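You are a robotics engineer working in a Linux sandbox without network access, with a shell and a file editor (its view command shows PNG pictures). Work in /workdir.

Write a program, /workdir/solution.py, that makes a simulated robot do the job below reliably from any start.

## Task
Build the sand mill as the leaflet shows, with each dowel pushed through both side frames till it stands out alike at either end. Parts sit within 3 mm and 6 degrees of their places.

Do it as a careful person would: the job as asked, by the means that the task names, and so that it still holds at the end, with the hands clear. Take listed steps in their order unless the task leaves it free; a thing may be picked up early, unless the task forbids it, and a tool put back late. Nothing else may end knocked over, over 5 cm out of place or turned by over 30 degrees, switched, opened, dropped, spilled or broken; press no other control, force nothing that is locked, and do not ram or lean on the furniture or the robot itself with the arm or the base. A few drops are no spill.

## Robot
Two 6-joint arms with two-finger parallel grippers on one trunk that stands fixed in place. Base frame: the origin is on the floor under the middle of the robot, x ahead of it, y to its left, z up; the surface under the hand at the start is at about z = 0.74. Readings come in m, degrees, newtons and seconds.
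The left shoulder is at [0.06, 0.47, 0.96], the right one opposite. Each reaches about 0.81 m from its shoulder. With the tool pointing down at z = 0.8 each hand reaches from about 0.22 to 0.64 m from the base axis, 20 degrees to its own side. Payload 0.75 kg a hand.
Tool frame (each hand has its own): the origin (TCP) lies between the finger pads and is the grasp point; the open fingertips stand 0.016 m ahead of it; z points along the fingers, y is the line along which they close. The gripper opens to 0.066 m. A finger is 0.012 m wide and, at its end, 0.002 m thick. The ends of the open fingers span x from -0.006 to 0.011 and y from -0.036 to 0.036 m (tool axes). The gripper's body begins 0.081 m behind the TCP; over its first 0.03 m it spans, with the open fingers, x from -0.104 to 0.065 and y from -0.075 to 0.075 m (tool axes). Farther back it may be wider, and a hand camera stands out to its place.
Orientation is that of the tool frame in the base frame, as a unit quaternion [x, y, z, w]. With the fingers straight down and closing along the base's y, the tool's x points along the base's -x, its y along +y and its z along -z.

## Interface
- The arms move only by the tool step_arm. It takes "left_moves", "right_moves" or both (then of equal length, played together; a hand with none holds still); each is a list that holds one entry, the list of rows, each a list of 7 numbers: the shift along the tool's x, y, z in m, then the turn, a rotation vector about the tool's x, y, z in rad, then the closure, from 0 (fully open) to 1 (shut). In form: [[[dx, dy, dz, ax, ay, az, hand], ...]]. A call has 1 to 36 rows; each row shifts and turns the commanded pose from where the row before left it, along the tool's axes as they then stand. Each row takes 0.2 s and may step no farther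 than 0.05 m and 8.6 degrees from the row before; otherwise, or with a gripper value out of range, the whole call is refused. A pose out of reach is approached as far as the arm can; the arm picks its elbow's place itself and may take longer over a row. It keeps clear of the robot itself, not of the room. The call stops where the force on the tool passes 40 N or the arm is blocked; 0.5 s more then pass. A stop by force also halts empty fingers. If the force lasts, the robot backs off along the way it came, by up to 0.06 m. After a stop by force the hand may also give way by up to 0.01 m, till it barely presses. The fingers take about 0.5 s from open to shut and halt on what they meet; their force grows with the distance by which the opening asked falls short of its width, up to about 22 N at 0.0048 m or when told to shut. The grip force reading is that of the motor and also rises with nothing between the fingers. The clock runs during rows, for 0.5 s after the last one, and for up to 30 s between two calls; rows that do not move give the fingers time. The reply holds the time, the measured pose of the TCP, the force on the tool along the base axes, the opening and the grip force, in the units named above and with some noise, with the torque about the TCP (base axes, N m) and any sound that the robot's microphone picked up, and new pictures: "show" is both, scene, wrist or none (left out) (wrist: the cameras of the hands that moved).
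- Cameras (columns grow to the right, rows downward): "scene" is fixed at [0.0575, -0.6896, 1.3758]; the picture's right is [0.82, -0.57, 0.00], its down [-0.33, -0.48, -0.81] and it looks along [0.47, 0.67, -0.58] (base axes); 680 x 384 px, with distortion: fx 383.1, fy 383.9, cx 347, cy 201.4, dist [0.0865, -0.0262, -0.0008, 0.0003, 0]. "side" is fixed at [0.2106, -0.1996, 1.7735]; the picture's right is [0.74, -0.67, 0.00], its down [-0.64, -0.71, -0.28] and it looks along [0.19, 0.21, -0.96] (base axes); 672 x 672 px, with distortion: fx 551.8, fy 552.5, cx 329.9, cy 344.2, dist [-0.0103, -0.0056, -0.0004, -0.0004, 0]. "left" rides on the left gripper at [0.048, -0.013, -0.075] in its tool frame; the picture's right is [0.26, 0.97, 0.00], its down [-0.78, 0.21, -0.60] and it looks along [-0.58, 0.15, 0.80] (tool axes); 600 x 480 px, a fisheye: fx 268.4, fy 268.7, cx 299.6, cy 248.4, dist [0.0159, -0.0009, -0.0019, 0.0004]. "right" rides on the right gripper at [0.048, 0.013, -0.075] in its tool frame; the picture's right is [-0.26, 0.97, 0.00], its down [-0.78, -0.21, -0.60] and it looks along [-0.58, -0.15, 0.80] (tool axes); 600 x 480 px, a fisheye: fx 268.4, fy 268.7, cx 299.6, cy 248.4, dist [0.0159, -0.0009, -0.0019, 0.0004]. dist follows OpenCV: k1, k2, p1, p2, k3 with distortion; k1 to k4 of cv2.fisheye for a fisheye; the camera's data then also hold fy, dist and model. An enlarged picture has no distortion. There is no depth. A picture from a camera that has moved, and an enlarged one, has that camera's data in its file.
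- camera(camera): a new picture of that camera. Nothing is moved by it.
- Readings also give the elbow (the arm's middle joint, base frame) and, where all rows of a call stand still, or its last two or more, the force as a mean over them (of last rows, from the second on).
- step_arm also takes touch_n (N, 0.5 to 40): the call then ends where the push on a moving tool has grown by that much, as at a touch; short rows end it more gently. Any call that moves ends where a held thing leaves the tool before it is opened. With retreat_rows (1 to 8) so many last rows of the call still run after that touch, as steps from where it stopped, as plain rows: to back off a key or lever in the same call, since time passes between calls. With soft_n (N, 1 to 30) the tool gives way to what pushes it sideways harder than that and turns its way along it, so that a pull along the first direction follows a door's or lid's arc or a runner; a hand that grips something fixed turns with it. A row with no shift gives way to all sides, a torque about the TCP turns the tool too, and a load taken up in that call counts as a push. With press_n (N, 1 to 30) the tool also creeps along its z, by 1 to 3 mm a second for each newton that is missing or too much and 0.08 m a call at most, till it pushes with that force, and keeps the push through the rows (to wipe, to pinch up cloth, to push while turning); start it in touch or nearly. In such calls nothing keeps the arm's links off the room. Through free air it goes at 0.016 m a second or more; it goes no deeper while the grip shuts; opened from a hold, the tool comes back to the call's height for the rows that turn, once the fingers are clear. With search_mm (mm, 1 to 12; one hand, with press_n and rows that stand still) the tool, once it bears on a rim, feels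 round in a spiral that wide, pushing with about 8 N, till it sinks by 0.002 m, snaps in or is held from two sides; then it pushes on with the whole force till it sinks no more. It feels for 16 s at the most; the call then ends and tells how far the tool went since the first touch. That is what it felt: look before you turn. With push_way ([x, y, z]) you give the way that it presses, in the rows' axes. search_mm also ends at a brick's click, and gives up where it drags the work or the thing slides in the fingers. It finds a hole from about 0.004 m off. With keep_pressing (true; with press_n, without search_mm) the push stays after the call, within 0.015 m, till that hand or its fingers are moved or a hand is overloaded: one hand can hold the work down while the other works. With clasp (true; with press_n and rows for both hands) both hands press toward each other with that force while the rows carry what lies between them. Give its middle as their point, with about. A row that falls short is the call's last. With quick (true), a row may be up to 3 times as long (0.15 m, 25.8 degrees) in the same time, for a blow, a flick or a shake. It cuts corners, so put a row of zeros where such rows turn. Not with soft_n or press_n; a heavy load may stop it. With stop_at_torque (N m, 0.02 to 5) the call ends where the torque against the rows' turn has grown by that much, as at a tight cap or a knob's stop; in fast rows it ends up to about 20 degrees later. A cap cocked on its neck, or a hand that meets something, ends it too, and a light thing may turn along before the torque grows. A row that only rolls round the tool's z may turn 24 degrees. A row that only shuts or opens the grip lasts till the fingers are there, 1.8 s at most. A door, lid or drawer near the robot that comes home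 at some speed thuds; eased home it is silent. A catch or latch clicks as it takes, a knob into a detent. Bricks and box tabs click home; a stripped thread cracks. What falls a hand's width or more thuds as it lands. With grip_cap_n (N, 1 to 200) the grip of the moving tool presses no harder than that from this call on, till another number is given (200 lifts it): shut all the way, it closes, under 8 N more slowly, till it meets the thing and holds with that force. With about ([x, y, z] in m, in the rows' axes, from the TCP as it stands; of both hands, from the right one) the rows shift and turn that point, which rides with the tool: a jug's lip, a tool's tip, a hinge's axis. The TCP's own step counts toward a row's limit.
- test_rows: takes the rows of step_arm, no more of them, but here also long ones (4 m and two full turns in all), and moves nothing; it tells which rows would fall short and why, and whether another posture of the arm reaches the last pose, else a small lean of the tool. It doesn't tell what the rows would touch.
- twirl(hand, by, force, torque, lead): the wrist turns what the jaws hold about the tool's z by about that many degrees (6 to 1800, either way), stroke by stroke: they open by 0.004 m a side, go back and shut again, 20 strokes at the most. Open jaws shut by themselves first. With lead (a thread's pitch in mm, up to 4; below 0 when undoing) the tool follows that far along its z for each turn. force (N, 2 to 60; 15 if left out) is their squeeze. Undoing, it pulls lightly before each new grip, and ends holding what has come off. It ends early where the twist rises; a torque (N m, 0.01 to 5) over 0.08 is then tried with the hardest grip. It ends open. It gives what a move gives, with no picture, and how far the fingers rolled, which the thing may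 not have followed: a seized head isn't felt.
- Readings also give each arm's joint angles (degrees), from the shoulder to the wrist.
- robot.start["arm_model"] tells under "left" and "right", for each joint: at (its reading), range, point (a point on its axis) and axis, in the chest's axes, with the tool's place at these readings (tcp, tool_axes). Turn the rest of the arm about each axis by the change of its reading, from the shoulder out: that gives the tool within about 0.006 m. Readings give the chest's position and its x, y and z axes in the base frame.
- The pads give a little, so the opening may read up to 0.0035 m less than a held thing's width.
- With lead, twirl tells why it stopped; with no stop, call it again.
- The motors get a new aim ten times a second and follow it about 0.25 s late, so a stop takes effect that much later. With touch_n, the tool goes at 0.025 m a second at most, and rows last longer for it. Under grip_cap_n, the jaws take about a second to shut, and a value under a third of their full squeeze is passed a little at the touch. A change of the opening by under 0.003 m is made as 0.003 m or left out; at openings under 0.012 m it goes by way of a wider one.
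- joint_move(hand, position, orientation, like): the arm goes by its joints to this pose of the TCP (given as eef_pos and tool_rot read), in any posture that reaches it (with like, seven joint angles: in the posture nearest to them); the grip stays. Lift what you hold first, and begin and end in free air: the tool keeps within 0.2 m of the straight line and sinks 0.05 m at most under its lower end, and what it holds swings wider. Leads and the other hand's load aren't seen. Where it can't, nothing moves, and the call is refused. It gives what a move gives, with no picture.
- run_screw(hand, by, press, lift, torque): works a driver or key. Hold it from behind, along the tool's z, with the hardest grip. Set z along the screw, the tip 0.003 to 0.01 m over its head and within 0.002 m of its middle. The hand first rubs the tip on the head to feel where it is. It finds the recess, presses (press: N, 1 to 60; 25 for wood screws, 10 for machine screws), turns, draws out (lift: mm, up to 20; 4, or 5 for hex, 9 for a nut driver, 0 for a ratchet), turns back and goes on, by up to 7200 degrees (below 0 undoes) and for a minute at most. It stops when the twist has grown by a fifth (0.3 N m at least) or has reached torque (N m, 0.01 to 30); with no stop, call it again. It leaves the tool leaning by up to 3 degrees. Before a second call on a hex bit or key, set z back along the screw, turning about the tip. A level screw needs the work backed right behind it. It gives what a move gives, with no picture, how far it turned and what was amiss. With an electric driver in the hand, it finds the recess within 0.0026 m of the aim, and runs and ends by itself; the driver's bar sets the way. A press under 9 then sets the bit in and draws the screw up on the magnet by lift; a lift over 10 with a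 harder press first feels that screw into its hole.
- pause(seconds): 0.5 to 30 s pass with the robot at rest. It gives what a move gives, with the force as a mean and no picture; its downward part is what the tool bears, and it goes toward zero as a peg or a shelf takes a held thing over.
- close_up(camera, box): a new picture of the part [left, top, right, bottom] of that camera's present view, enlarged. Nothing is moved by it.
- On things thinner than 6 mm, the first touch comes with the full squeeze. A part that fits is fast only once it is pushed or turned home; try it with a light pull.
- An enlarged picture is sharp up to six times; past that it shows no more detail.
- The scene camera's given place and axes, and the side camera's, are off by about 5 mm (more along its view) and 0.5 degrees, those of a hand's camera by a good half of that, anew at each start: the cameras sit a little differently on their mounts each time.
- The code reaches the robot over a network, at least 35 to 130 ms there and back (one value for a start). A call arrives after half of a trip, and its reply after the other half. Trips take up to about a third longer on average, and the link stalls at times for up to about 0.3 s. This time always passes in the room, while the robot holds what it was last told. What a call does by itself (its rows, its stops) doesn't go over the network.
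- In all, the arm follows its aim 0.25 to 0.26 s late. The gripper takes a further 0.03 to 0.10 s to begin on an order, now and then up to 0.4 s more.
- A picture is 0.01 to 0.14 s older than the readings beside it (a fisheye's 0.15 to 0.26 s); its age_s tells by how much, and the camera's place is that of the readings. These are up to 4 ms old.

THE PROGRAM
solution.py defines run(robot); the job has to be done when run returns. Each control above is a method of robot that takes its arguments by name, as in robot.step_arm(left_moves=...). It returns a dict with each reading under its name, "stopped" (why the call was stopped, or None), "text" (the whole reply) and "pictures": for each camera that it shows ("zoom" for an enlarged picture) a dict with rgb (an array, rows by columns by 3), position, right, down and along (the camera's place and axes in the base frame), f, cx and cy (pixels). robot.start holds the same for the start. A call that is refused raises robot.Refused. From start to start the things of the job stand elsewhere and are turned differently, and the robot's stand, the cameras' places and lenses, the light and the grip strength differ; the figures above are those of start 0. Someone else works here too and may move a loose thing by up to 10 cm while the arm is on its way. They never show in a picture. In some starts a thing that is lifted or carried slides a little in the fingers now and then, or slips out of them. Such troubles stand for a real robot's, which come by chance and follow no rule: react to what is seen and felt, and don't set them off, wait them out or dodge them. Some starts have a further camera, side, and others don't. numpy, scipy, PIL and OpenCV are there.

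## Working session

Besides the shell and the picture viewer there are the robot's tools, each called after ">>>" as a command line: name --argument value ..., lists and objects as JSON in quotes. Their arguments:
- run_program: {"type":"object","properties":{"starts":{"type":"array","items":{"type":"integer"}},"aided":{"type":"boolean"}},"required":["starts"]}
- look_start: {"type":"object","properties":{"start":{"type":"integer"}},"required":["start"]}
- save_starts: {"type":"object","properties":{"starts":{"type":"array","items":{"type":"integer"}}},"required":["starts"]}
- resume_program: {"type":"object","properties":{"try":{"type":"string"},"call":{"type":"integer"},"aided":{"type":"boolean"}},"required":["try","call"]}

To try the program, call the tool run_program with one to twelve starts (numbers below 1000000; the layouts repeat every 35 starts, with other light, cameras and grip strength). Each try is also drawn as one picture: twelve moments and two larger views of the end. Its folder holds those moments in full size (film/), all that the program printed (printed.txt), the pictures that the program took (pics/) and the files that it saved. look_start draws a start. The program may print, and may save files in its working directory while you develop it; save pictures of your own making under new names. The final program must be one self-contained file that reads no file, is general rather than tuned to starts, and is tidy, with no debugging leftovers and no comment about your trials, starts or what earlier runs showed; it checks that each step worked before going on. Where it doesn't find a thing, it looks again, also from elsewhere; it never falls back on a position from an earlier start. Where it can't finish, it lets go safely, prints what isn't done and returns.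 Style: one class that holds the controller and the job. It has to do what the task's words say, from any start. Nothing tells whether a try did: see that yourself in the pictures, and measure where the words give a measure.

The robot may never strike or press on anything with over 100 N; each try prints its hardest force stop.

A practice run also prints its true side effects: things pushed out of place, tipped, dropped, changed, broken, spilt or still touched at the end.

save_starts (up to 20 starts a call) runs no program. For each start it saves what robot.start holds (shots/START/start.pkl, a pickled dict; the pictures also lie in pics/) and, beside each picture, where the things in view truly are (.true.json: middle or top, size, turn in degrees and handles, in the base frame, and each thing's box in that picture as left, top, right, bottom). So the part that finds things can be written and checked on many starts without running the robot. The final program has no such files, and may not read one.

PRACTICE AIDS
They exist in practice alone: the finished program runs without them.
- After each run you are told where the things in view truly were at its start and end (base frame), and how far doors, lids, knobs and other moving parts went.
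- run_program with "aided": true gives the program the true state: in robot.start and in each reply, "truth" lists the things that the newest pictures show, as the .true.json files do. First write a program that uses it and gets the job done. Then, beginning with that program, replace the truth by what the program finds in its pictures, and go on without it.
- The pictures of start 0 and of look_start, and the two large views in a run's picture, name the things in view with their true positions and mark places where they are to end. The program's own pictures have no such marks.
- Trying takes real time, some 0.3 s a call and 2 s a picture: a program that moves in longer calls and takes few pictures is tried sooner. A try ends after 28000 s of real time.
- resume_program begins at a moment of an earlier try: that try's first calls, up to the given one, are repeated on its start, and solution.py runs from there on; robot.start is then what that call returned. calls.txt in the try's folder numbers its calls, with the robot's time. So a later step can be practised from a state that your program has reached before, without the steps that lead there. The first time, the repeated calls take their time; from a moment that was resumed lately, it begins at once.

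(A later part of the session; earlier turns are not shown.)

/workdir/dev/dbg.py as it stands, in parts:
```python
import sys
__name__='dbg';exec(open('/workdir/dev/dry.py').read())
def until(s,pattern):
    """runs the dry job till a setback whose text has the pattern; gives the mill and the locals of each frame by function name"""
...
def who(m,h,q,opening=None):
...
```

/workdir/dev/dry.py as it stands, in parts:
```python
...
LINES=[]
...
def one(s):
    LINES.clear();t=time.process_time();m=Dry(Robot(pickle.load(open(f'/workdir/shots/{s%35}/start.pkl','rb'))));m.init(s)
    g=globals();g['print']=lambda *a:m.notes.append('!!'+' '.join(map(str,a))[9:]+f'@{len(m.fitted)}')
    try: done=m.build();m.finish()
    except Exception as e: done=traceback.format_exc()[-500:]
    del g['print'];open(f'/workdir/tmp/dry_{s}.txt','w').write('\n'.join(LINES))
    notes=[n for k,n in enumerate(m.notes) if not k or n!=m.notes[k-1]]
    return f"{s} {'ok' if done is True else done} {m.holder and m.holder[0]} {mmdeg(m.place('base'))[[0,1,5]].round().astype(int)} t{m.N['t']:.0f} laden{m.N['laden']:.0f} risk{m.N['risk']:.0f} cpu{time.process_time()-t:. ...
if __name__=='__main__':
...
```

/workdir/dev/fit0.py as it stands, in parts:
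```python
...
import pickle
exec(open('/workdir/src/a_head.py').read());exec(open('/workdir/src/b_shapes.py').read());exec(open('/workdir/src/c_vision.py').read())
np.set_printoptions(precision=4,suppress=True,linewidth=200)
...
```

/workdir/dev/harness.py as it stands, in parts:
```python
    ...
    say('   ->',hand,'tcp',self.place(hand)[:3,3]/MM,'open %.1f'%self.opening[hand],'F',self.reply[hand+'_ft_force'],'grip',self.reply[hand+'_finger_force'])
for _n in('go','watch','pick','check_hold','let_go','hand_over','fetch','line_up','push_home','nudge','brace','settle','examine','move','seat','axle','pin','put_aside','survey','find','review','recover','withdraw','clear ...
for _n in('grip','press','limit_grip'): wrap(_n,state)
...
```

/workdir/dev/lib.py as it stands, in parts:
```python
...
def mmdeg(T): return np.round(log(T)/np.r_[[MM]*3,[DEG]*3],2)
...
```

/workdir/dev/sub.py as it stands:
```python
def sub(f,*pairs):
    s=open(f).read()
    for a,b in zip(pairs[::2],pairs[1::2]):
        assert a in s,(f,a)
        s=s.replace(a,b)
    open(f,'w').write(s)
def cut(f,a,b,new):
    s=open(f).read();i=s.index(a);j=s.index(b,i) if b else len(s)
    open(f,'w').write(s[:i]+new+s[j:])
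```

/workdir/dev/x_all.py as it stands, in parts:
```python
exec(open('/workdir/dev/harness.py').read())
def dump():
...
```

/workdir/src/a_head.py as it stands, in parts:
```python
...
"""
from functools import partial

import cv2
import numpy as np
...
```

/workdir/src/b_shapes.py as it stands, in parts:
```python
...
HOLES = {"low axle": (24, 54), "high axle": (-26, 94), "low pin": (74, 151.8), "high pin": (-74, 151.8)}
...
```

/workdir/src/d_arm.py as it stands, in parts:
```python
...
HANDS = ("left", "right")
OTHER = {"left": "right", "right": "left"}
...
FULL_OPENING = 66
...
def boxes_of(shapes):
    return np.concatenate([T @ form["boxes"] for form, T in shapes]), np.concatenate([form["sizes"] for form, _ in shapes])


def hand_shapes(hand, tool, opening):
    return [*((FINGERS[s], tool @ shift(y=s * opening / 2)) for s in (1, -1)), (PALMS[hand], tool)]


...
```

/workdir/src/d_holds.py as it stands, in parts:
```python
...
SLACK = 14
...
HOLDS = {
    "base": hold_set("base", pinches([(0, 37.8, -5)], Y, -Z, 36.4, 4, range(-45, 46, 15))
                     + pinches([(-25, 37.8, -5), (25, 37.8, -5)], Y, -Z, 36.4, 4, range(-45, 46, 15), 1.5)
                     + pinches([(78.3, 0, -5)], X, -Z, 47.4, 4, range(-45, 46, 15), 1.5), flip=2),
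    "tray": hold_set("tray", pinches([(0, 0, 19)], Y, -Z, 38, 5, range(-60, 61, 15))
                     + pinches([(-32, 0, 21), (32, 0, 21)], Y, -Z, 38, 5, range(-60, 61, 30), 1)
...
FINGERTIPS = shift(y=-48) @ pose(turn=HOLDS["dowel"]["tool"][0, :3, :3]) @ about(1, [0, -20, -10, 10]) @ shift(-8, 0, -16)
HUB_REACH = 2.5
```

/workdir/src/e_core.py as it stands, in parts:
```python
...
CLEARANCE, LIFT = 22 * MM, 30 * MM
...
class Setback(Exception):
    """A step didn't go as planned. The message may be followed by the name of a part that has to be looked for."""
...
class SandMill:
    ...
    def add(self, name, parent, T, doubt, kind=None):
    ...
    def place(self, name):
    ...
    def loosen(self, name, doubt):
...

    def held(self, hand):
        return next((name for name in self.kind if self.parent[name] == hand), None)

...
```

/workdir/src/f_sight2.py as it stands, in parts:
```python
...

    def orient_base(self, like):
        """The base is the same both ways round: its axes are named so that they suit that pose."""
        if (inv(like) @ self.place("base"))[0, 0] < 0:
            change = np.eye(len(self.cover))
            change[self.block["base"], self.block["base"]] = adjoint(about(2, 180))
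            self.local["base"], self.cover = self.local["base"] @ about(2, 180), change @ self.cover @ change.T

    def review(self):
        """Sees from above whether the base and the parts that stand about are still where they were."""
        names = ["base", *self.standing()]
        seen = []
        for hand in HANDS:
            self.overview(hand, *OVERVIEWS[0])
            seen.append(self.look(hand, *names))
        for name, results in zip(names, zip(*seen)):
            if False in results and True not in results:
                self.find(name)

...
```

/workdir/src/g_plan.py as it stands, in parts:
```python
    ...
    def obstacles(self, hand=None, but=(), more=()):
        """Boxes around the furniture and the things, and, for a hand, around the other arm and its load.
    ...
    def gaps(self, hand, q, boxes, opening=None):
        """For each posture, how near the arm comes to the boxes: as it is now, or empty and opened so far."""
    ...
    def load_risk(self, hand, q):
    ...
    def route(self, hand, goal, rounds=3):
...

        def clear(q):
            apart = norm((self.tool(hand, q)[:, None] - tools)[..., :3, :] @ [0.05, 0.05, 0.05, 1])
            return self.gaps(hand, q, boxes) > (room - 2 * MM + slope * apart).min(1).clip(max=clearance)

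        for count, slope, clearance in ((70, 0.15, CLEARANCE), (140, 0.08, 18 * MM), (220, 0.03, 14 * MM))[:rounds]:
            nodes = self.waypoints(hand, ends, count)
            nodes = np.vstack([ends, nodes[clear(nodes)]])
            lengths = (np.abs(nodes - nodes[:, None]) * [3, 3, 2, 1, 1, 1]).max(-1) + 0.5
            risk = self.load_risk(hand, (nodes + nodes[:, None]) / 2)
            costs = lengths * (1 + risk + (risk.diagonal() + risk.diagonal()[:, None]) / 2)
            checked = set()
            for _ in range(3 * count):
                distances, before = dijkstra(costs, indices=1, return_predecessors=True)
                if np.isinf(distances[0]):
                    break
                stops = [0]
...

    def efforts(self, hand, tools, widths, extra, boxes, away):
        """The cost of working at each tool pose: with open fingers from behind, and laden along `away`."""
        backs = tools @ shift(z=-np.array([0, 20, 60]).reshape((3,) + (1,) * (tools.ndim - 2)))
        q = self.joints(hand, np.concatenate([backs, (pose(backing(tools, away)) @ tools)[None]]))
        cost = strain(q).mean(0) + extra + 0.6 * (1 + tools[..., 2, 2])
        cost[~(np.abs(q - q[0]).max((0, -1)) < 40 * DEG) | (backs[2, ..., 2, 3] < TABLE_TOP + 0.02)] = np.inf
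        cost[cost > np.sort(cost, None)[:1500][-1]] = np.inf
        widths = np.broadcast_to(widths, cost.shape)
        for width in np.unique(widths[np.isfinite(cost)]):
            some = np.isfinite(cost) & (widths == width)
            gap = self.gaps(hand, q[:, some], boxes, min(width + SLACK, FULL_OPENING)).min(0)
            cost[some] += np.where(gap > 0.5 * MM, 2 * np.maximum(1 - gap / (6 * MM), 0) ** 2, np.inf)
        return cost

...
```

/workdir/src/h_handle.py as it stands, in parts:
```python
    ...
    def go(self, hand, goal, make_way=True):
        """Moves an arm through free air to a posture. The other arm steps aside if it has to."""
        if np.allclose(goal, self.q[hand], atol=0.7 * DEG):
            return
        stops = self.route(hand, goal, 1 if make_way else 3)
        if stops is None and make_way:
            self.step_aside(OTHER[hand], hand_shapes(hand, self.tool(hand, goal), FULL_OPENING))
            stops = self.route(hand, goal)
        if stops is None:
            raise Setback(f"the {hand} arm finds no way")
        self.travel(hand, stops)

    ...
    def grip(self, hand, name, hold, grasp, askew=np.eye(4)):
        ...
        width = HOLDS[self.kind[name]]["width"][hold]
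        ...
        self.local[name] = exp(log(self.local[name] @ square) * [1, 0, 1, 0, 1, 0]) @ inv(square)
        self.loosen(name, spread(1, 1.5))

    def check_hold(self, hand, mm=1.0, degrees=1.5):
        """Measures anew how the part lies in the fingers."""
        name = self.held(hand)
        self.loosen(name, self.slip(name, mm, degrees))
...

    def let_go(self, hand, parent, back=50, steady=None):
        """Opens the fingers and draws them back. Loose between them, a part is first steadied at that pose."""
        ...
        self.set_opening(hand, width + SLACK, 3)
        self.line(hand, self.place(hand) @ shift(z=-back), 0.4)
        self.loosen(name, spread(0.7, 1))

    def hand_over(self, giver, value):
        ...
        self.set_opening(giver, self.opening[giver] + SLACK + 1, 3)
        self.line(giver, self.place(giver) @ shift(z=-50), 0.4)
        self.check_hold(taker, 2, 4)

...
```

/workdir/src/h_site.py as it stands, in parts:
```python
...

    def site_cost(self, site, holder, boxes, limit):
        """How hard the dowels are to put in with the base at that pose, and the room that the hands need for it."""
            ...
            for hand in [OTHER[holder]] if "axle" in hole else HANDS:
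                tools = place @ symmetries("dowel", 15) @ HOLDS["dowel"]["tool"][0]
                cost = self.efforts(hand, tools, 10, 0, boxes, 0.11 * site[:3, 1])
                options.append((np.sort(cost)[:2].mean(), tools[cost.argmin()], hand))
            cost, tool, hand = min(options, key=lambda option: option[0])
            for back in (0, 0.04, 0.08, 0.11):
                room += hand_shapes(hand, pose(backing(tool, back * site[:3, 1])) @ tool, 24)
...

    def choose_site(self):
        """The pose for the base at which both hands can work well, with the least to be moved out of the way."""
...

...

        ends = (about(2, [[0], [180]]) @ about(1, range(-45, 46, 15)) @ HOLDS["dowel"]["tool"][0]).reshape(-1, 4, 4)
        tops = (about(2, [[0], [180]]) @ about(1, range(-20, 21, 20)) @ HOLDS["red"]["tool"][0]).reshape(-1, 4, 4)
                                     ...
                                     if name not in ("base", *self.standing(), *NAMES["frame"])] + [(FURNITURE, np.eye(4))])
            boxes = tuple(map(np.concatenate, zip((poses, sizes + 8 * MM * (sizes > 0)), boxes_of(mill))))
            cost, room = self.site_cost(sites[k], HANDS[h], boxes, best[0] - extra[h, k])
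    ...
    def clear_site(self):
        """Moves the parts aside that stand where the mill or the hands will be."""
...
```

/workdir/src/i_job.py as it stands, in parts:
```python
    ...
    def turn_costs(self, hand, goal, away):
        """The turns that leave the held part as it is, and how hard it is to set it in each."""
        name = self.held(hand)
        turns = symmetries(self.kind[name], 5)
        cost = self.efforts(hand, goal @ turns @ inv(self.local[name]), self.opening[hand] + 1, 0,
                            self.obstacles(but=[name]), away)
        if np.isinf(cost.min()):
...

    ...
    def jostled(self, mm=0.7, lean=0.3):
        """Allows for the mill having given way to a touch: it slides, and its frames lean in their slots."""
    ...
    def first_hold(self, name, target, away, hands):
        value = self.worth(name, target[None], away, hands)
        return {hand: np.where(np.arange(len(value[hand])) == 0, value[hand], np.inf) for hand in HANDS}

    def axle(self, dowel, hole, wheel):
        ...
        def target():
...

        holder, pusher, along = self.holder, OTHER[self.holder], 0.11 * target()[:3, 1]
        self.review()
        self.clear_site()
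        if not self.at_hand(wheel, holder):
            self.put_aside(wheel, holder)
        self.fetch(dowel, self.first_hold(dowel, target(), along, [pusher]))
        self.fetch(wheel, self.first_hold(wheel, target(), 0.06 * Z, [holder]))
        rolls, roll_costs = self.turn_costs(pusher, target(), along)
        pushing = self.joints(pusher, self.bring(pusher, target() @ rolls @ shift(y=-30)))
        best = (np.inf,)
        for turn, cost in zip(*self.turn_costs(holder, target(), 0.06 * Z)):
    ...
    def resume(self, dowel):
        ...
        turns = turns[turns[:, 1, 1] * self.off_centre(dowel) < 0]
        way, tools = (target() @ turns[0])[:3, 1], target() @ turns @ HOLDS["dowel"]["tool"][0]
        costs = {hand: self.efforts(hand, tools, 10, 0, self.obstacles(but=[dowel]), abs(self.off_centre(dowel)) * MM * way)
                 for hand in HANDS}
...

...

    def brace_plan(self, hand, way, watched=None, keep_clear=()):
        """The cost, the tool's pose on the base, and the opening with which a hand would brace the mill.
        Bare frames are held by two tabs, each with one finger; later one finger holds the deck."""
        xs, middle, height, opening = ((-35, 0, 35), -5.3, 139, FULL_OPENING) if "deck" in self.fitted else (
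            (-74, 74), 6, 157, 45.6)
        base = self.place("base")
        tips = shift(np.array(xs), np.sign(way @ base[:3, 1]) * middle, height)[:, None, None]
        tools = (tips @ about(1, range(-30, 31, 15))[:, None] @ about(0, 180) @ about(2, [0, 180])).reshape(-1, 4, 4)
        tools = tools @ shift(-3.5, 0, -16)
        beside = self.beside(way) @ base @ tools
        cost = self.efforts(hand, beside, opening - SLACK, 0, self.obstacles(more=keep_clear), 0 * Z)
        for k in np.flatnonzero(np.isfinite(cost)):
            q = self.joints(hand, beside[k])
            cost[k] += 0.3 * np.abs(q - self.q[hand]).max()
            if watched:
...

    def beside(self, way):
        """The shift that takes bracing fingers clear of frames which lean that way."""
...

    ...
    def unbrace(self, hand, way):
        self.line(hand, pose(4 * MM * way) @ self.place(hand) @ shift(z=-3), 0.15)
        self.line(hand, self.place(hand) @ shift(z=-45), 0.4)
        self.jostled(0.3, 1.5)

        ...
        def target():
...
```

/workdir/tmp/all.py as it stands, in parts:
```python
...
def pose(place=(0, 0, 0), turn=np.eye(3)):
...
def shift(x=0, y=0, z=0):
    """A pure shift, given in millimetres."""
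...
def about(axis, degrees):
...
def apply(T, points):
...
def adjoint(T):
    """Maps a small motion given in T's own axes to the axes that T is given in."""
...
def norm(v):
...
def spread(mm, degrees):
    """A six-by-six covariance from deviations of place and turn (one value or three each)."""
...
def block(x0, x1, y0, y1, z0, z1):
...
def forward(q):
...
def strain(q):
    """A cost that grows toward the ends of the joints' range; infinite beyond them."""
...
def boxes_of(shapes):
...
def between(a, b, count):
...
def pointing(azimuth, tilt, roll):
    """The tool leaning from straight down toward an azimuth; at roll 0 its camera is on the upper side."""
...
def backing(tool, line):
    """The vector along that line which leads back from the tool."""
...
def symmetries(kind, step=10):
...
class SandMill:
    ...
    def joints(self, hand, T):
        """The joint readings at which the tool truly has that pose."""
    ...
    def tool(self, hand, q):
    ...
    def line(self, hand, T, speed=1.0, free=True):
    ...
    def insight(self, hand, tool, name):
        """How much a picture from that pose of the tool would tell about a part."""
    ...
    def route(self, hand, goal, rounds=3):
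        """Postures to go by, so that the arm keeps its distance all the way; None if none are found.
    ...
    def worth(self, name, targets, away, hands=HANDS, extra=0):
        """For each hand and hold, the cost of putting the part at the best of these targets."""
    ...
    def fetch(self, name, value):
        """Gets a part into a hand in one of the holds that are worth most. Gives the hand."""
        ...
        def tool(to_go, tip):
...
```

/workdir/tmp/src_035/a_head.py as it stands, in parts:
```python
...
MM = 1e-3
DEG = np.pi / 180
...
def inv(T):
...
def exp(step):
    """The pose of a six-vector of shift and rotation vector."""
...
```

```bash
cd /workdir && cat > tmp/e.py <<'EOF'
exec(open('/workdir/dev/sub.py').read())
cut('src/f_sight2.py','    def orient_base(','    def review(','''    def orient_base(self, like):
        if (inv(like) @ self.place("base"))[0, 0] < 0:
            self.turn_round("base")

''')
sub('src/e_core.py','''    def held(self''','''    def turn_round(self, name):
        """Names the axes of a part that is the same both ways round the other way."""
        change = np.eye(len(self.cover))
        change[self.block[name], self.block[name]] = adjoint(about(2, 180))
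        self.local[name], self.cover = self.local[name] @ about(2, 180), change @ self.cover @ change.T

    def held(self''')
sub('src/h_handle.py','''        self.loosen(name, spread(1, 1.5))

''','''        self.loosen(name, spread(1, 1.5))
        if name in self.dowels and grasp[1, 3] > 0:
            self.turn_round(name)

''','''        if np.allclose(goal, self.q[hand], atol=0.7 * DEG):
            return
        stops = self.route(hand, goal, 1''','''        if np.allclose(goal, self.q[hand], atol=0.7 * DEG):
            return
        if not np.isfinite(goal).all():
            raise Setback(f"the {hand} arm is too short")
        stops = self.route(hand, goal, 1''')
sub('dev/dry.py','''    notes=[n for k,n in enumerate(m.notes) if not k or n!=m.notes[k-1]]
''','''    notes=[n.replace('the ','') for k,n in enumerate(m.notes) if not k or (n!=m.notes[k-1] and (n[0]!='!' or n not in m.notes[:k]))][:22]
''')
EOF
python3 tmp/e.py; export OMP_NUM_THREADS=1 OPENBLAS_NUM_THREADS=1; timeout 575 python3 dev/dry.py 1 2 5 7 9 11 12 13 14 15 16 18 21 24 26 29 31 33 34 10 > tmp/dry.txt 2>&1; cat tmp/dry.txt
```

```text
1 False l [ 370  105 -165] t1407 laden809 risk923 cpu143 aside:tray aside:yellow BASE !!left arm finds no way@0 aside:tray >do77 >do143 >do105 !!right hand can't steady frames@8 aside:dowel 3 aside:dowel 3 aside:dowel 3 aside:dowel 3 aside:dowel 3 aside:dowel 3 aside:dowel 3 aside:dowel 3
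2 False l [445  75   0] t1335 laden783 risk816 cpu96 BASE >do117 aside:red >do113 >de87 >do146 !!right hand can't steady frames@8 aside:dowel 3 aside:dowel 3 aside:dowel 3 aside:dowel 3 aside:dowel 3 aside:dowel 3 aside:dowel 3 aside:dowel 3
5 False l [400 135 180] t1349 laden798 risk917 cpu91 aside:sieve aside:yellow BASE >do87 aside:red >do145 off:red >de71 >do76 !!right hand can't steady frames@8 aside:dowel 3 aside:dowel 3 aside:dowel 3 aside:dowel 3 aside:dowel 3 aside:dowel 3 aside:dowel 3 aside:dowel 3
7 ok l [370  45  15] t1032 laden808 risk1142 cpu50 BASE >do167 aside:red >de87 >do151 >do107
9 ok r [385 -60 -15] t1000 laden819 risk1155 cpu70 aside:tray BASE frame 1#8 >do183 >do133 >do186 >do119
11 False l [430 180 180] t1387 laden802 risk832 cpu99 aside:hopper aside:yellow BASE >do104 aside:red >do120 >de117 >do88 !!right hand can't steady frames@8 aside:dowel 3 aside:dowel 3 aside:dowel 3 aside:dowel 3 aside:dowel 3 aside:dowel 3 aside:dowel 3 aside:dowel 3
12 False l [ 400  105 -165] t1281 laden761 risk816 cpu89 aside:yellow BASE >do89 aside:red >do110 >do134 !!right hand can't steady frames@8 aside:dowel 3 aside:dowel 3 aside:dowel 3 aside:dowel 3 aside:dowel 3 aside:dowel 3 aside:dowel 3 aside:dowel 3
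13 False l [ 370  105 -165] t1323 laden764 risk884 cpu93 aside:red BASE aside:yellow >do178 >do105 >do134 !!right hand can't steady frames@8 aside:dowel 3 aside:dowel 3 aside:dowel 3 aside:dowel 3 aside:dowel 3 aside:dowel 3 aside:dowel 3 aside:dowel 3
14 ok l [385  60  15] t1045 laden824 risk1181 cpu51 aside:sieve aside:yellow BASE >do150 >de120 >do72 off:dowel 3 >do100
15 ok r [ 325   30 -165] t1094 laden850 risk1252 cpu49 aside:sieve aside:red BASE >do105 >do68 !!a straight move leads out of reach@7 >do75 off:dowel 3 >do88
16 ok r [325 -45 165] t1045 laden800 risk1151 cpu54 aside:tray aside:red BASE frame 1#14 >do149 >do175 >do208 >do68
18 ok r [355  15 180] t1103 laden847 risk1221 cpu55 aside:tray aside:hopper BASE >do146 >do114 !!a straight move leads out of reach@7 >do123 >do105
21 False l [355 105 180] t1361 laden815 risk893 cpu92 BASE aside:yellow >do75 >do180 >do78 >do186 >do79 !!right hand can't steady frames@8 aside:dowel 3 off:dowel 3 aside:dowel 3 aside:dowel 3 aside:dowel 3 aside:dowel 3 aside:dowel 3 aside:dowel 3 aside:dowel 3
24 ok l [385  60  15] t1100 laden849 risk1160 cpu57 aside:tray aside:yellow BASE >do128 aside:red >re81 >do159 >do67 >do123
```

```bash
cd /workdir && grep -h SETBACK tmp/dry_{15,18,1,10,32}.txt | sort | uniq -c; cat > tmp/g2.py <<'EOF'
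exec(open('/workdir/dev/dbg.py').read())
for s in map(int,sys.argv[1:]):
    m,L=until(s,'no way')
    if not L: continue
    l=L['go'];h=l['hand'];print(m.held(h),m.q[h]/DEG,who(m,h,m.q[h]),l['goal']/DEG,who(m,h,l['goal']),mmdeg(m.tool(h,np.array([m.q[h],l['goal']]))))
    for z in(20,50,90,150):
        q=m.joints(h,shift(z=z)@m.tool(h,np.array([m.q[h],l['goal']])));print(z,strain(q),[who(m,h,x) for x in q])
EOF
export OMP_NUM_THREADS=1 OPENBLAS_NUM_THREADS=1; python3 tmp/g2.py 1 32 > tmp/o1.txt 2>&1 & python3 tmp/g2.py 10; wait; cat tmp/o1.txt
```

```text
      8 SETBACK ("the right hand can't steady the frames",) ['assemble', 'pin', 'brace']
      2 SETBACK ('a straight move leads out of reach',) ['assemble', 'axle', 'let_go', 'let_go', 'line']
      1 SETBACK ('the end of the dowel 1 is out of reach',) ['assemble', 'axle', 'push_home', 'nudge']
      1 SETBACK ('the end of the dowel 2 is out of reach',) ['assemble', 'axle', 'push_home', 'nudge']
      4 SETBACK ('the left arm finds no way',) ['assemble', 'seat', 'go']
10 the left arm finds no way ['seat', 'go']
tray [ -22.9   31.5   97.6  -14.1   39.7 -132.9] {} [ -65.5   61.6   37.4  -10.1   69.6 -137.9] {'base': 20} [[ 491.2  254.   802.7  148.4  -85.7   19.5]
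 [ 290.7 -115.3  810.7  102.  -132.9   13.4]]
20 [0.  0.5] [{}, {}]
50 [0.  0.6] [{}, {}]
90 [ 0. inf] [{}, {}]
150 [ 0. inf] [{}, {}]
1 the left arm finds no way ['seat', 'go']
tray [ 0.3 52.4 56.4 -0.  71.3 30.3] {} [-50.   35.9  86.5   0.   57.7 115. ] {'base': 20} [[ 618.   473.2  800.    46.6  173.9    0. ]
 [ 366.6  104.1  808.  -178.5  -23.5    0. ]]
20 [0. 0.] [{}, {}]
50 [0. 0.] [{}, {}]
90 [0. 0.] [{}, {}]
150 [0.1 0. ] [{}, {}]
32 the left arm finds no way ['seat', 'go']
frame 1 [  0.1  29.4  87.3 -46.9  74.8 112.8] {'rack': 19} [-74.7  36.4  74.6  48.6  52.  -82.1] {'base': 20, 'tray': 10} [[514.7 329.9 916.1 105.8  96.9 -43.8]
 [327.9 -61.9 917.1  21.2 133.6  -8.8]]
20 [0. 0.] [{}, {}]
50 [0. 0.] [{}, {}]
90 [0. 0.] [{}, {}]
150 [0. 0.] [{}, {}]
```

```bash
cd /workdir && cat > tmp/e.py <<'EOF'
exec(open('/workdir/dev/sub.py').read())
cut('src/g_plan.py','            lengths = (np.abs(nodes - nodes[:, None])','    def efforts(','''            lengths, middles = (np.abs(nodes - nodes[:, None]) * [3, 3, 2, 1, 1, 1]).max(-1) + 0.5, (nodes + nodes[:, None]) / 2
            risk, centres = self.load_risk(hand, middles), forward(middles)[..., :3, 3]
            costs = lengths * (1 + risk + (risk.diagonal() + risk.diagonal()[:, None]) / 2)
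            places = centres.diagonal().T
            probes, checked = np.float32([centres, (centres + places) / 2, (centres + places[:, None]) / 2]), set()
            for _ in range(count):
                distances, before = dijkstra(costs, indices=1, return_predecessors=True)
                if np.isinf(distances[0]):
                    break
                stops = [0]
                while stops[-1] != 1:
                    stops.append(before[stops[-1]])
                legs = {*zip(stops, stops[1:])}
                for a, b in legs - checked:
                    path = between(nodes[a], nodes[b], int(lengths[a, b] * 12))
                    blocked = path[~clear(path)]
                    if len(blocked):
                        # Other legs that lead past the same place are likely to be blocked too.
                        near = norm(probes - np.float32(forward(blocked[len(blocked) // 2])[:3, 3])).min(0)
                        costs *= 1 + 0.5 * np.exp(-(near / 0.05) ** 2)
                        costs[a, b] = costs[b, a] = np.inf
                    else:
                        checked.add((a, b))
                if legs <= checked:
                    return nodes[stops[1:]]
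        return None

''')
sub('src/g_plan.py','probes, checked = np','samples, checked = np','norm(probes - np','norm(samples - np')
sub('src/h_handle.py','''        self.line(hand, self.place(hand) @ shift(z=-back), 0.4)
        self.loosen(name, spread(0.7, 1))
''','''        self.draw_back(hand, back)
        self.loosen(name, spread(0.7, 1))
''','''        self.line(giver, self.place(giver) @ shift(z=-50), 0.4)
''','''        self.draw_back(giver, 50)
''','''    def let_go(self''','''    def draw_back(self, hand, length):
        """Draws the tool straight back by so many millimetres, or as far as the arm can."""
        tools = self.place(hand) @ shift(z=-np.linspace(0, length, 12))
        q = self.joints(hand, tools)
        reach = np.cumprod(np.abs(np.diff(q, axis=0)).max(1) < 15 * DEG).sum()
        self.line(hand, tools[reach], 0.4)

    def let_go(self''')
f='src/i_job.py'
cut(f,'    def brace_plan(','    def beside(','''    def brace_plan(self, hand, way, watched=None, keep_clear=()):
        """The cost, the tool's pose on the base, and the opening with which a hand would brace the mill."""
        base = self.place("base")
        tools, openings, cost = BRACES["deck" in self.fitted]
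        tools = about(2, 180 * (way @ base[:3, 1] < 0)) @ tools
        beside = self.beside(way) @ base @ tools
        cost = self.efforts(hand, beside, openings - SLACK, cost, self.obstacles(more=keep_clear), 0 * Z)
        cost += 0.3 * np.nan_to_num(np.abs(self.joints(hand, beside) - self.q[hand]).max(1))
        for k in np.flatnonzero(np.isfinite(cost)) if watched else ():
            gap = self.gaps(hand, self.joints(hand, beside[k]), boxes_of(keep_clear), openings[k])
            cost[k] += 4 * max(1 - gap / 0.04, 0) ** 2 - 0.4 * self.insight(hand, beside[k], watched)
        return cost.min(), tools[cost.argmin()], openings[cost.argmin()]

''')
sub(f,'''        self.line(hand, self.place(hand) @ shift(z=-45), 0.4)
        self.jostled(0.3, 1.5)''','''        self.draw_back(hand, 45)
        self.jostled(0.3, 1.5)''')
open('src/d_holds.py','a').write('''

def straddles(xs, middle, height, opening):
    """Braces from above with open fingers: the tool's pose on the base, for a push along its y; the opening; a cost."""
    return [(shift(x, middle, height) @ about(1, tilt) @ about(0, 180) @ about(2, roll) @ shift(-3.5, 0, -16), opening, 0)
            for x in xs for tilt in range(-30, 31, 15) for roll in (0, 180)]


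def props():
    """Braces with shut fingertips against the posts of the far frame."""
    tools = pointing(*np.array(np.meshgrid((-130, -110, -90, -70, -50), (60, 80), (0, 90, 180, 270))).reshape(3, -1))
    foremost = apply(tools, block(-5.5, 5.5, -2, 2, 0, 0))[..., 1].min(1)
    return [(shift(x, 28 - y, 116) @ tool @ shift(-3.5, 0, -16), 0, 2) for x in (-74, 74) for tool, y in zip(tools, foremost)]


# Bare frames are held by two tabs, each with one finger; once the deck joins them, one touch holds both.
BRACES = {joined: [np.array(column) for column in zip(*braces)] for joined, braces in (
    (False, straddles((-74, 74), 6, 157, 45.6)), (True, straddles((-35, 0, 35), -5.3, 139, FULL_OPENING) + props()))}
''')
EOF
python3 tmp/e.py; export OMP_NUM_THREADS=1 OPENBLAS_NUM_THREADS=1; timeout 578 python3 dev/dry.py 1 2 5 11 12 13 15 18 21 26 29 31 33 34 10 32 > tmp/dry.txt 2>&1; cat tmp/dry.txt
```

```text
1 ok l [ 370  105 -165] t1085 laden829 risk1214 cpu47 aside:tray aside:yellow BASE >do73 >do77 >do130 >do98 off:dowel 4
2 ok l [445  75   0] t1082 laden840 risk1185 cpu41 BASE >do90 aside:red >do105 >de133 >do67 >do69
5 ok l [400 135 180] t1110 laden877 risk1271 cpu47 aside:sieve aside:yellow BASE >do87 aside:red >do145 off:red >de71 >do76 >do78
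11 ok l [430 180 180] t1125 laden855 risk1197 cpu41 aside:hopper aside:yellow BASE >do115 aside:red >do99 >de84 >do88 >do119
12 ok l [ 400  105 -165] t1101 laden863 risk1185 cpu38 aside:yellow BASE >do156 aside:red >do122 >do97 >do91
13 ok l [ 370  105 -165] t1098 laden870 risk1222 cpu41 aside:red BASE aside:yellow >do178 >do105 >do134 >do100
15 ok r [ 325   30 -165] t1049 laden847 risk1211 cpu49 aside:sieve aside:red BASE >do105 >do68 >do62 >do85
18 ok r [355  15 180] t1095 laden878 risk1310 cpu55 aside:tray aside:hopper BASE >do146 >do114 >do86 >do148
21 ok l [355 105 180] t1060 laden857 risk1202 cpu48 BASE aside:yellow >do75 >do180 >do78 >do186 >do79 >do73
26 ok r [295 -60 165] t1083 laden835 risk1264 cpu48 aside:red BASE frame 1#14 >do207 >do164 >do157 >do155 off:dowel 4
29 ok l [415 105 180] t1130 laden903 risk1193 cpu51 BASE aside:yellow >ye126 >do80 aside:red >re85 >do105 >de127 >do90 >do88
31 ok l [430 150 180] t1084 laden823 risk1142 cpu52 aside:tray BASE aside:yellow >do106 aside:red >do101 >de65 >do130 >do146
33 False l [445 135 -45] t1042 laden661 risk760 cpu31 BASE aside:yellow >ye93 >do65 aside:red >re119 >do108 >de93 !!dowel 3 is out of reach@8
34 ok l [445 135 180] t1164 laden915 risk1192 cpu48 aside:tray aside:yellow BASE >do80 aside:red >re138 >do117 >de151 >do79 >do90
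10 ok r [ 340 -135  165] t1070 laden829 risk1194 cpu54 aside:tray aside:yellow BASE tray#43 frame 2#16 frame 1#16 >do102 >do101 >do86 >do85
32 ok r [409 -62 -18] t974 laden821 risk1257 cpu37 frame 1#8 >do117 >do141 >do105
```

```bash
cd /workdir && cat > tmp/e.py <<'EOF'
exec(open('/workdir/dev/sub.py').read())
sub('src/g_plan.py','''            return self.gaps(hand, q, boxes) > (room - 2 * MM + slope * apart).min(1).clip(max=clearance)

        for count, slope, clearance in ((70, 0.15, CLEARANCE), (140, 0.08, 18 * MM), (220, 0.03, 14 * MM))[:rounds]:
''','''            return ((self.gaps(hand, q, boxes) > (room - 2 * MM + slope * apart).min(1).clip(max=clearance))
                    & (self.load_risk(hand, q) < self.load_risk(hand, ends).max() + daring))

        for count, slope, clearance, daring in ((70, 0.15, CLEARANCE, 4), (140, 0.08, 18 * MM, 5), (220, 0.03, 14 * MM, 30))[:rounds]:
''')
EOF
python3 tmp/e.py; grep SITE tmp/dry_33.txt; cat > tmp/g2.py <<'EOF'
exec(open('/workdir/dev/dbg.py').read())
m,L=until(33,'out of reach');l=L['pin'];T=l['target']();print(mmdeg(T),[x for x in LINES if 'SITE' in x])
print(L['fetch']['value'],L['fetch']['ahead'])
for h in HANDS:
    tools=T@symmetries('dowel',15)@HOLDS['dowel']['tool'][0];q=m.joints(h,tools)
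    for i in np.argsort(strain(q))[:5]:
        if np.isfinite(strain(q[i])):
            qq=m.joints(h,np.array([tools[i],tools[i]@shift(z=-60),pose(backing(tools[i],l['along']))@tools[i]]));print(h,i,strain(qq),[who(m,h,x,24) for x in qq])
EOF
export OMP_NUM_THREADS=1 OPENBLAS_NUM_THREADS=1; python3 tmp/g2.py
```

```text
SITE 8.0 [445. 135. -45.] left tried 301 of 3443
SITE 5.0 [445. 135. -45.] left tried 2 of 3444
33 the dowel 3 is out of reach ['pin', 'fetch']
[497.3  82.7 909.8  -0.   -0.  -45. ] ['SITE 8.0 [445. 135. -45.] left tried 301 of 3443', 'SITE 5.0 [445. 135. -45.] left tried 2 of 3444']
{'left': array([inf, inf, inf, inf, inf, inf, inf, inf, inf, inf, inf, inf, inf, inf, inf, inf, inf, inf, inf, inf, inf, inf, inf, inf, inf, inf, inf, inf, inf, inf, inf]), 'right': array([inf, inf, inf, inf, inf, inf, inf, inf, inf, inf, inf, inf, inf, inf, inf, inf, inf, inf, inf, inf, inf, inf, inf, inf, inf, inf, inf, inf, inf, inf, inf])} {'left': array([inf, inf, inf, inf, inf, inf, inf, inf, inf, inf, inf, inf, inf, inf, inf, inf, inf, inf, inf, inf, inf, inf, inf, inf, inf, inf, inf, inf, inf, inf, inf]), 'right': array([inf, inf, inf, inf, inf, inf, inf, inf, inf, inf, inf, inf, inf, inf, inf, inf, inf, inf, inf, inf, inf, inf, inf, inf, inf, inf, inf, inf, inf, inf, inf])}
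left 20 [0.  0.  0.1] [{'frame 1': 5, 'deck': -2, 'arm': -21}, {'arm': -5}, {'arm': -13}]
left 21 [0.  0.  0.3] [{'frame 1': 5, 'deck': -2, 'arm': -21}, {'arm': -8}, {'arm': -18}]
left 18 [0.  0.  0.4] [{'frame 1': 5, 'deck': 0, 'arm': -18}, {'arm': -7}, {'arm': -10}]
left 22 [ 0.  0. inf] [{'frame 1': 5, 'deck': -1, 'arm': -20}, {'arm': -7}, {'arm': -21}]
left 19 [0.  0.  0.1] [{'frame 1': 5, 'deck': 0, 'arm': -20}, {'arm': -7}, {'arm': -12}]
right 6 [0. 0. 0.] [{'frame 1': 5, 'deck': 0}, {}, {}]
right 7 [0. 0. 0.] [{'frame 1': 5, 'deck': 0}, {}, {}]
right 5 [0. 0. 0.] [{'frame 1': 5, 'deck': 0}, {}, {}]
right 19 [0. 0. 0.] [{'frame 1': 5, 'deck': 0}, {}, {}]
right 20 [0. 0. 0.] [{'frame 1': 5, 'deck': -2}, {}, {}]
```

```bash
cd /workdir && cat > tmp/e.py <<'EOF'
exec(open('/workdir/dev/sub.py').read())
f='src/i_job.py'
sub(f,'''        turns = symmetries(self.kind[name], 5)
        cost = self.efforts(hand, goal @ turns @ inv(self.local[name]), self.opening[hand] + 1, 0,
''','''        turns, short = symmetries(self.kind[name], 5), shift(y=-SHORT * (name in self.dowels))
        cost = self.efforts(hand, goal @ turns @ short @ inv(self.local[name]), self.opening[hand] + 1, 0,
''','''        value = self.worth(name, target[None], away, hands)
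''','''        value = self.worth(name, target @ shift(y=[-SHORT, SHORT] if name in self.dowels else [0]), away, hands)
''','''target() @ turns @ HOLDS["dowel"]["tool"][0]
''','''target() @ turns @ PUSHING
''','0.11 * target()[:3, 1]','0.1 * target()[:3, 1]')
sub('src/h_site.py','''place @ symmetries("dowel", 15) @ HOLDS["dowel"]["tool"][0]''','''place @ symmetries("dowel", 15) @ PUSHING''',
'0.11 * site[:3, 1]','0.1 * site[:3, 1]','(0, 0.04, 0.08, 0.11)','(0, 0.035, 0.07, 0.1)','''range(-45, 46, 15)) @ HOLDS["dowel"]["tool"][0])''','''range(-45, 46, 15)) @ PUSHING)''')
sub('src/d_holds.py','''HUB_REACH = 2.5
''','''# A dowel is gripped till it is about so many millimetres short of its place.
SHORT = 10
PUSHING = shift(y=-SHORT) @ HOLDS["dowel"]["tool"][0]
HUB_REACH = 2.5
''')
sub('dev/harness.py',"'clear_site','place_base','finish')","'clear_site','place_base','finish','resume','lay_down','empty_hands','step_aside')")
EOF
python3 tmp/e.py; export OMP_NUM_THREADS=1 OPENBLAS_NUM_THREADS=1; python3 dev/dry.py 33 26; python3 dev/build.py dev/x_all.py; du -sh runs; df -h /workdir | tail -1
```

```text
33 False l [445 135 -45] t1434 laden924 risk1129 cpu88 BASE aside:yellow >ye93 >do65 aside:red >re119 >do108 >de93 >do81 !!right hand can't steady frames@8 aside:dowel 3 aside:dowel 3 aside:dowel 3 aside:dowel 3 aside:dowel 3 aside:dowel 3 aside:dowel 3 aside:dowel 3
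26 ok r [295 -60 165] t1076 laden833 risk1201 cpu51 aside:red BASE frame 1#14 >do207 >do164 >do157 >do155
2609 lines
1.4G	runs
/dev/vda        252G  3.1G   79G   4% /
```

```bash
cd /workdir && cat > tmp/e.py <<'EOF'
exec(open('/workdir/dev/sub.py').read())
cut('src/h_site.py','    def site_cost(','    def choose_site(','''    def push_plan(self, site, hole, hands, boxes):
        """The best way to push a dowel into that hole with the base at that pose, while the other hand braces:
        the cost, the pushing hand, the way that it pushes, and the room that both hands need."""
        braces, openings, extra = BRACES["pin" in hole]
        best = (np.inf, None, None, [])
        for hand, turn in product(hands, about(2, [0, 180])):
            way = (site @ turn)[:3, 1]
            tools = site @ shift(HOLES[hole][0], 0, HOLES[hole][1]) @ turn @ about(1, range(0, 360, 15)) @ PUSHING
            costs = self.efforts(hand, tools, 10, 0, boxes, 0.1 * way)
            cost, tool = np.sort(costs)[:2].mean(), tools[costs.argmin()]
            if cost < best[0]:
                room = [shape for back in (0, 0.035, 0.07, 0.1) for shape in hand_shapes(hand, pose(-back * way) @ tool, 24)]
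                tools = site @ turn @ shift(y=5) @ braces
                costs = self.efforts(OTHER[hand], tools, openings - SLACK, extra, joined(boxes, boxes_of(room)), 0 * Z)
                room += hand_shapes(OTHER[hand], tools[costs.argmin()], openings[costs.argmin()])
                best = min(best, (cost + np.sort(costs)[:2].mean() / 2, hand, way, room), key=lambda plan: plan[0])
        return best

    def site_cost(self, site, holder, boxes, limit):
        """How hard the dowels are to put in with the base at that pose, and the room that the hands need for it."""
        total, room = 0, []
        for hole, (x, z) in HOLES.items():
            cost, _, _, shapes = self.push_plan(site, hole, [OTHER[holder]] if "axle" in hole else HANDS, boxes)
            if "axle" in hole:
                tools = site @ shift(x, 0, z) @ symmetries("red") @ HOLDS["red"]["tool"][0]
                cost += np.sort(self.efforts(holder, tools, 38, 0, boxes, 0.1 * Z))[:2].mean()
            total, room = total + cost, room + shapes
            if total > limit:
                break
        return total, room

''')
sub('src/h_site.py','tuple(map(np.concatenate, zip((poses, sizes + 8 * MM * (sizes > 0)), boxes_of(mill))))','joined((poses, sizes + 8 * MM * (sizes > 0)), boxes_of(mill))')
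sub('src/d_arm.py','''def hand_shapes(''','''def joined(*boxes):
    return tuple(map(np.concatenate, zip(*boxes)))


def hand_shapes(''','''    return np.concatenate([T @ form["boxes"] for form, T in shapes]), np.concatenate([form["sizes"] for form, _ in shapes])''',
'''    return np.concatenate([T @ form["boxes"] for form, T in shapes]), np.concatenate([form["sizes"] for form, _ in shapes])''')
sub('src/d_holds.py','''{joined: [np.array(column) for column in zip(*braces)] for joined, braces in (''','''{decked: [np.array(column) for column in zip(*braces)] for decked, braces in (''')
sub('src/a_head.py','import partial\n','import partial\nfrom itertools import product\n')
sub('src/i_job.py','''        along = 0.1 * target()[:3, 1]
        hand = self.fetch(dowel, self.first_hold(dowel, target(), along, HANDS))
        roll = self.turn_costs(hand, target(), along)[0][0]
''','''        self.clear_site()
        _, hand, way, _ = self.push_plan(self.place("base"), hole, HANDS, self.obstacles(but=[dowel]))
        if hand is None:
            raise Setback(f"there is no room to push the {dowel} in")
        self.fetch(dowel, self.first_hold(dowel, target(), 0.1 * way, [hand]))
        rolls, costs = self.turn_costs(hand, target(), 0.1 * way)
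        roll = rolls[np.argmin(costs + 10 * ((target() @ rolls)[:, :3, 1] @ way < 0))]
''')
EOF
python3 tmp/e.py; export OMP_NUM_THREADS=1 OPENBLAS_NUM_THREADS=1; python3 dev/dry.py 33 26 0 5; python3 dev/build.py dev/x_all.py
```

```text
33 ok l [415 165 -30] t1117 laden908 risk1177 cpu45 BASE aside:yellow >do63 >do73 >de86 >do84 >do112 >do101 >do89
26 ok r [295 -60 165] t1076 laden833 risk1201 cpu53 aside:red BASE frame 1#14 >do207 >do164 >do157 >do155
0 ok r [355   0   0] t1060 laden868 risk1298 cpu50 aside:tray BASE >do120 >do146 >do147 >do185 >do150
5 ok l [415 135 180] t1129 laden848 risk1090 cpu62 aside:sieve aside:yellow BASE >do87 aside:red >re169 >do90 >de94 >do74 >do147
2629 lines
```

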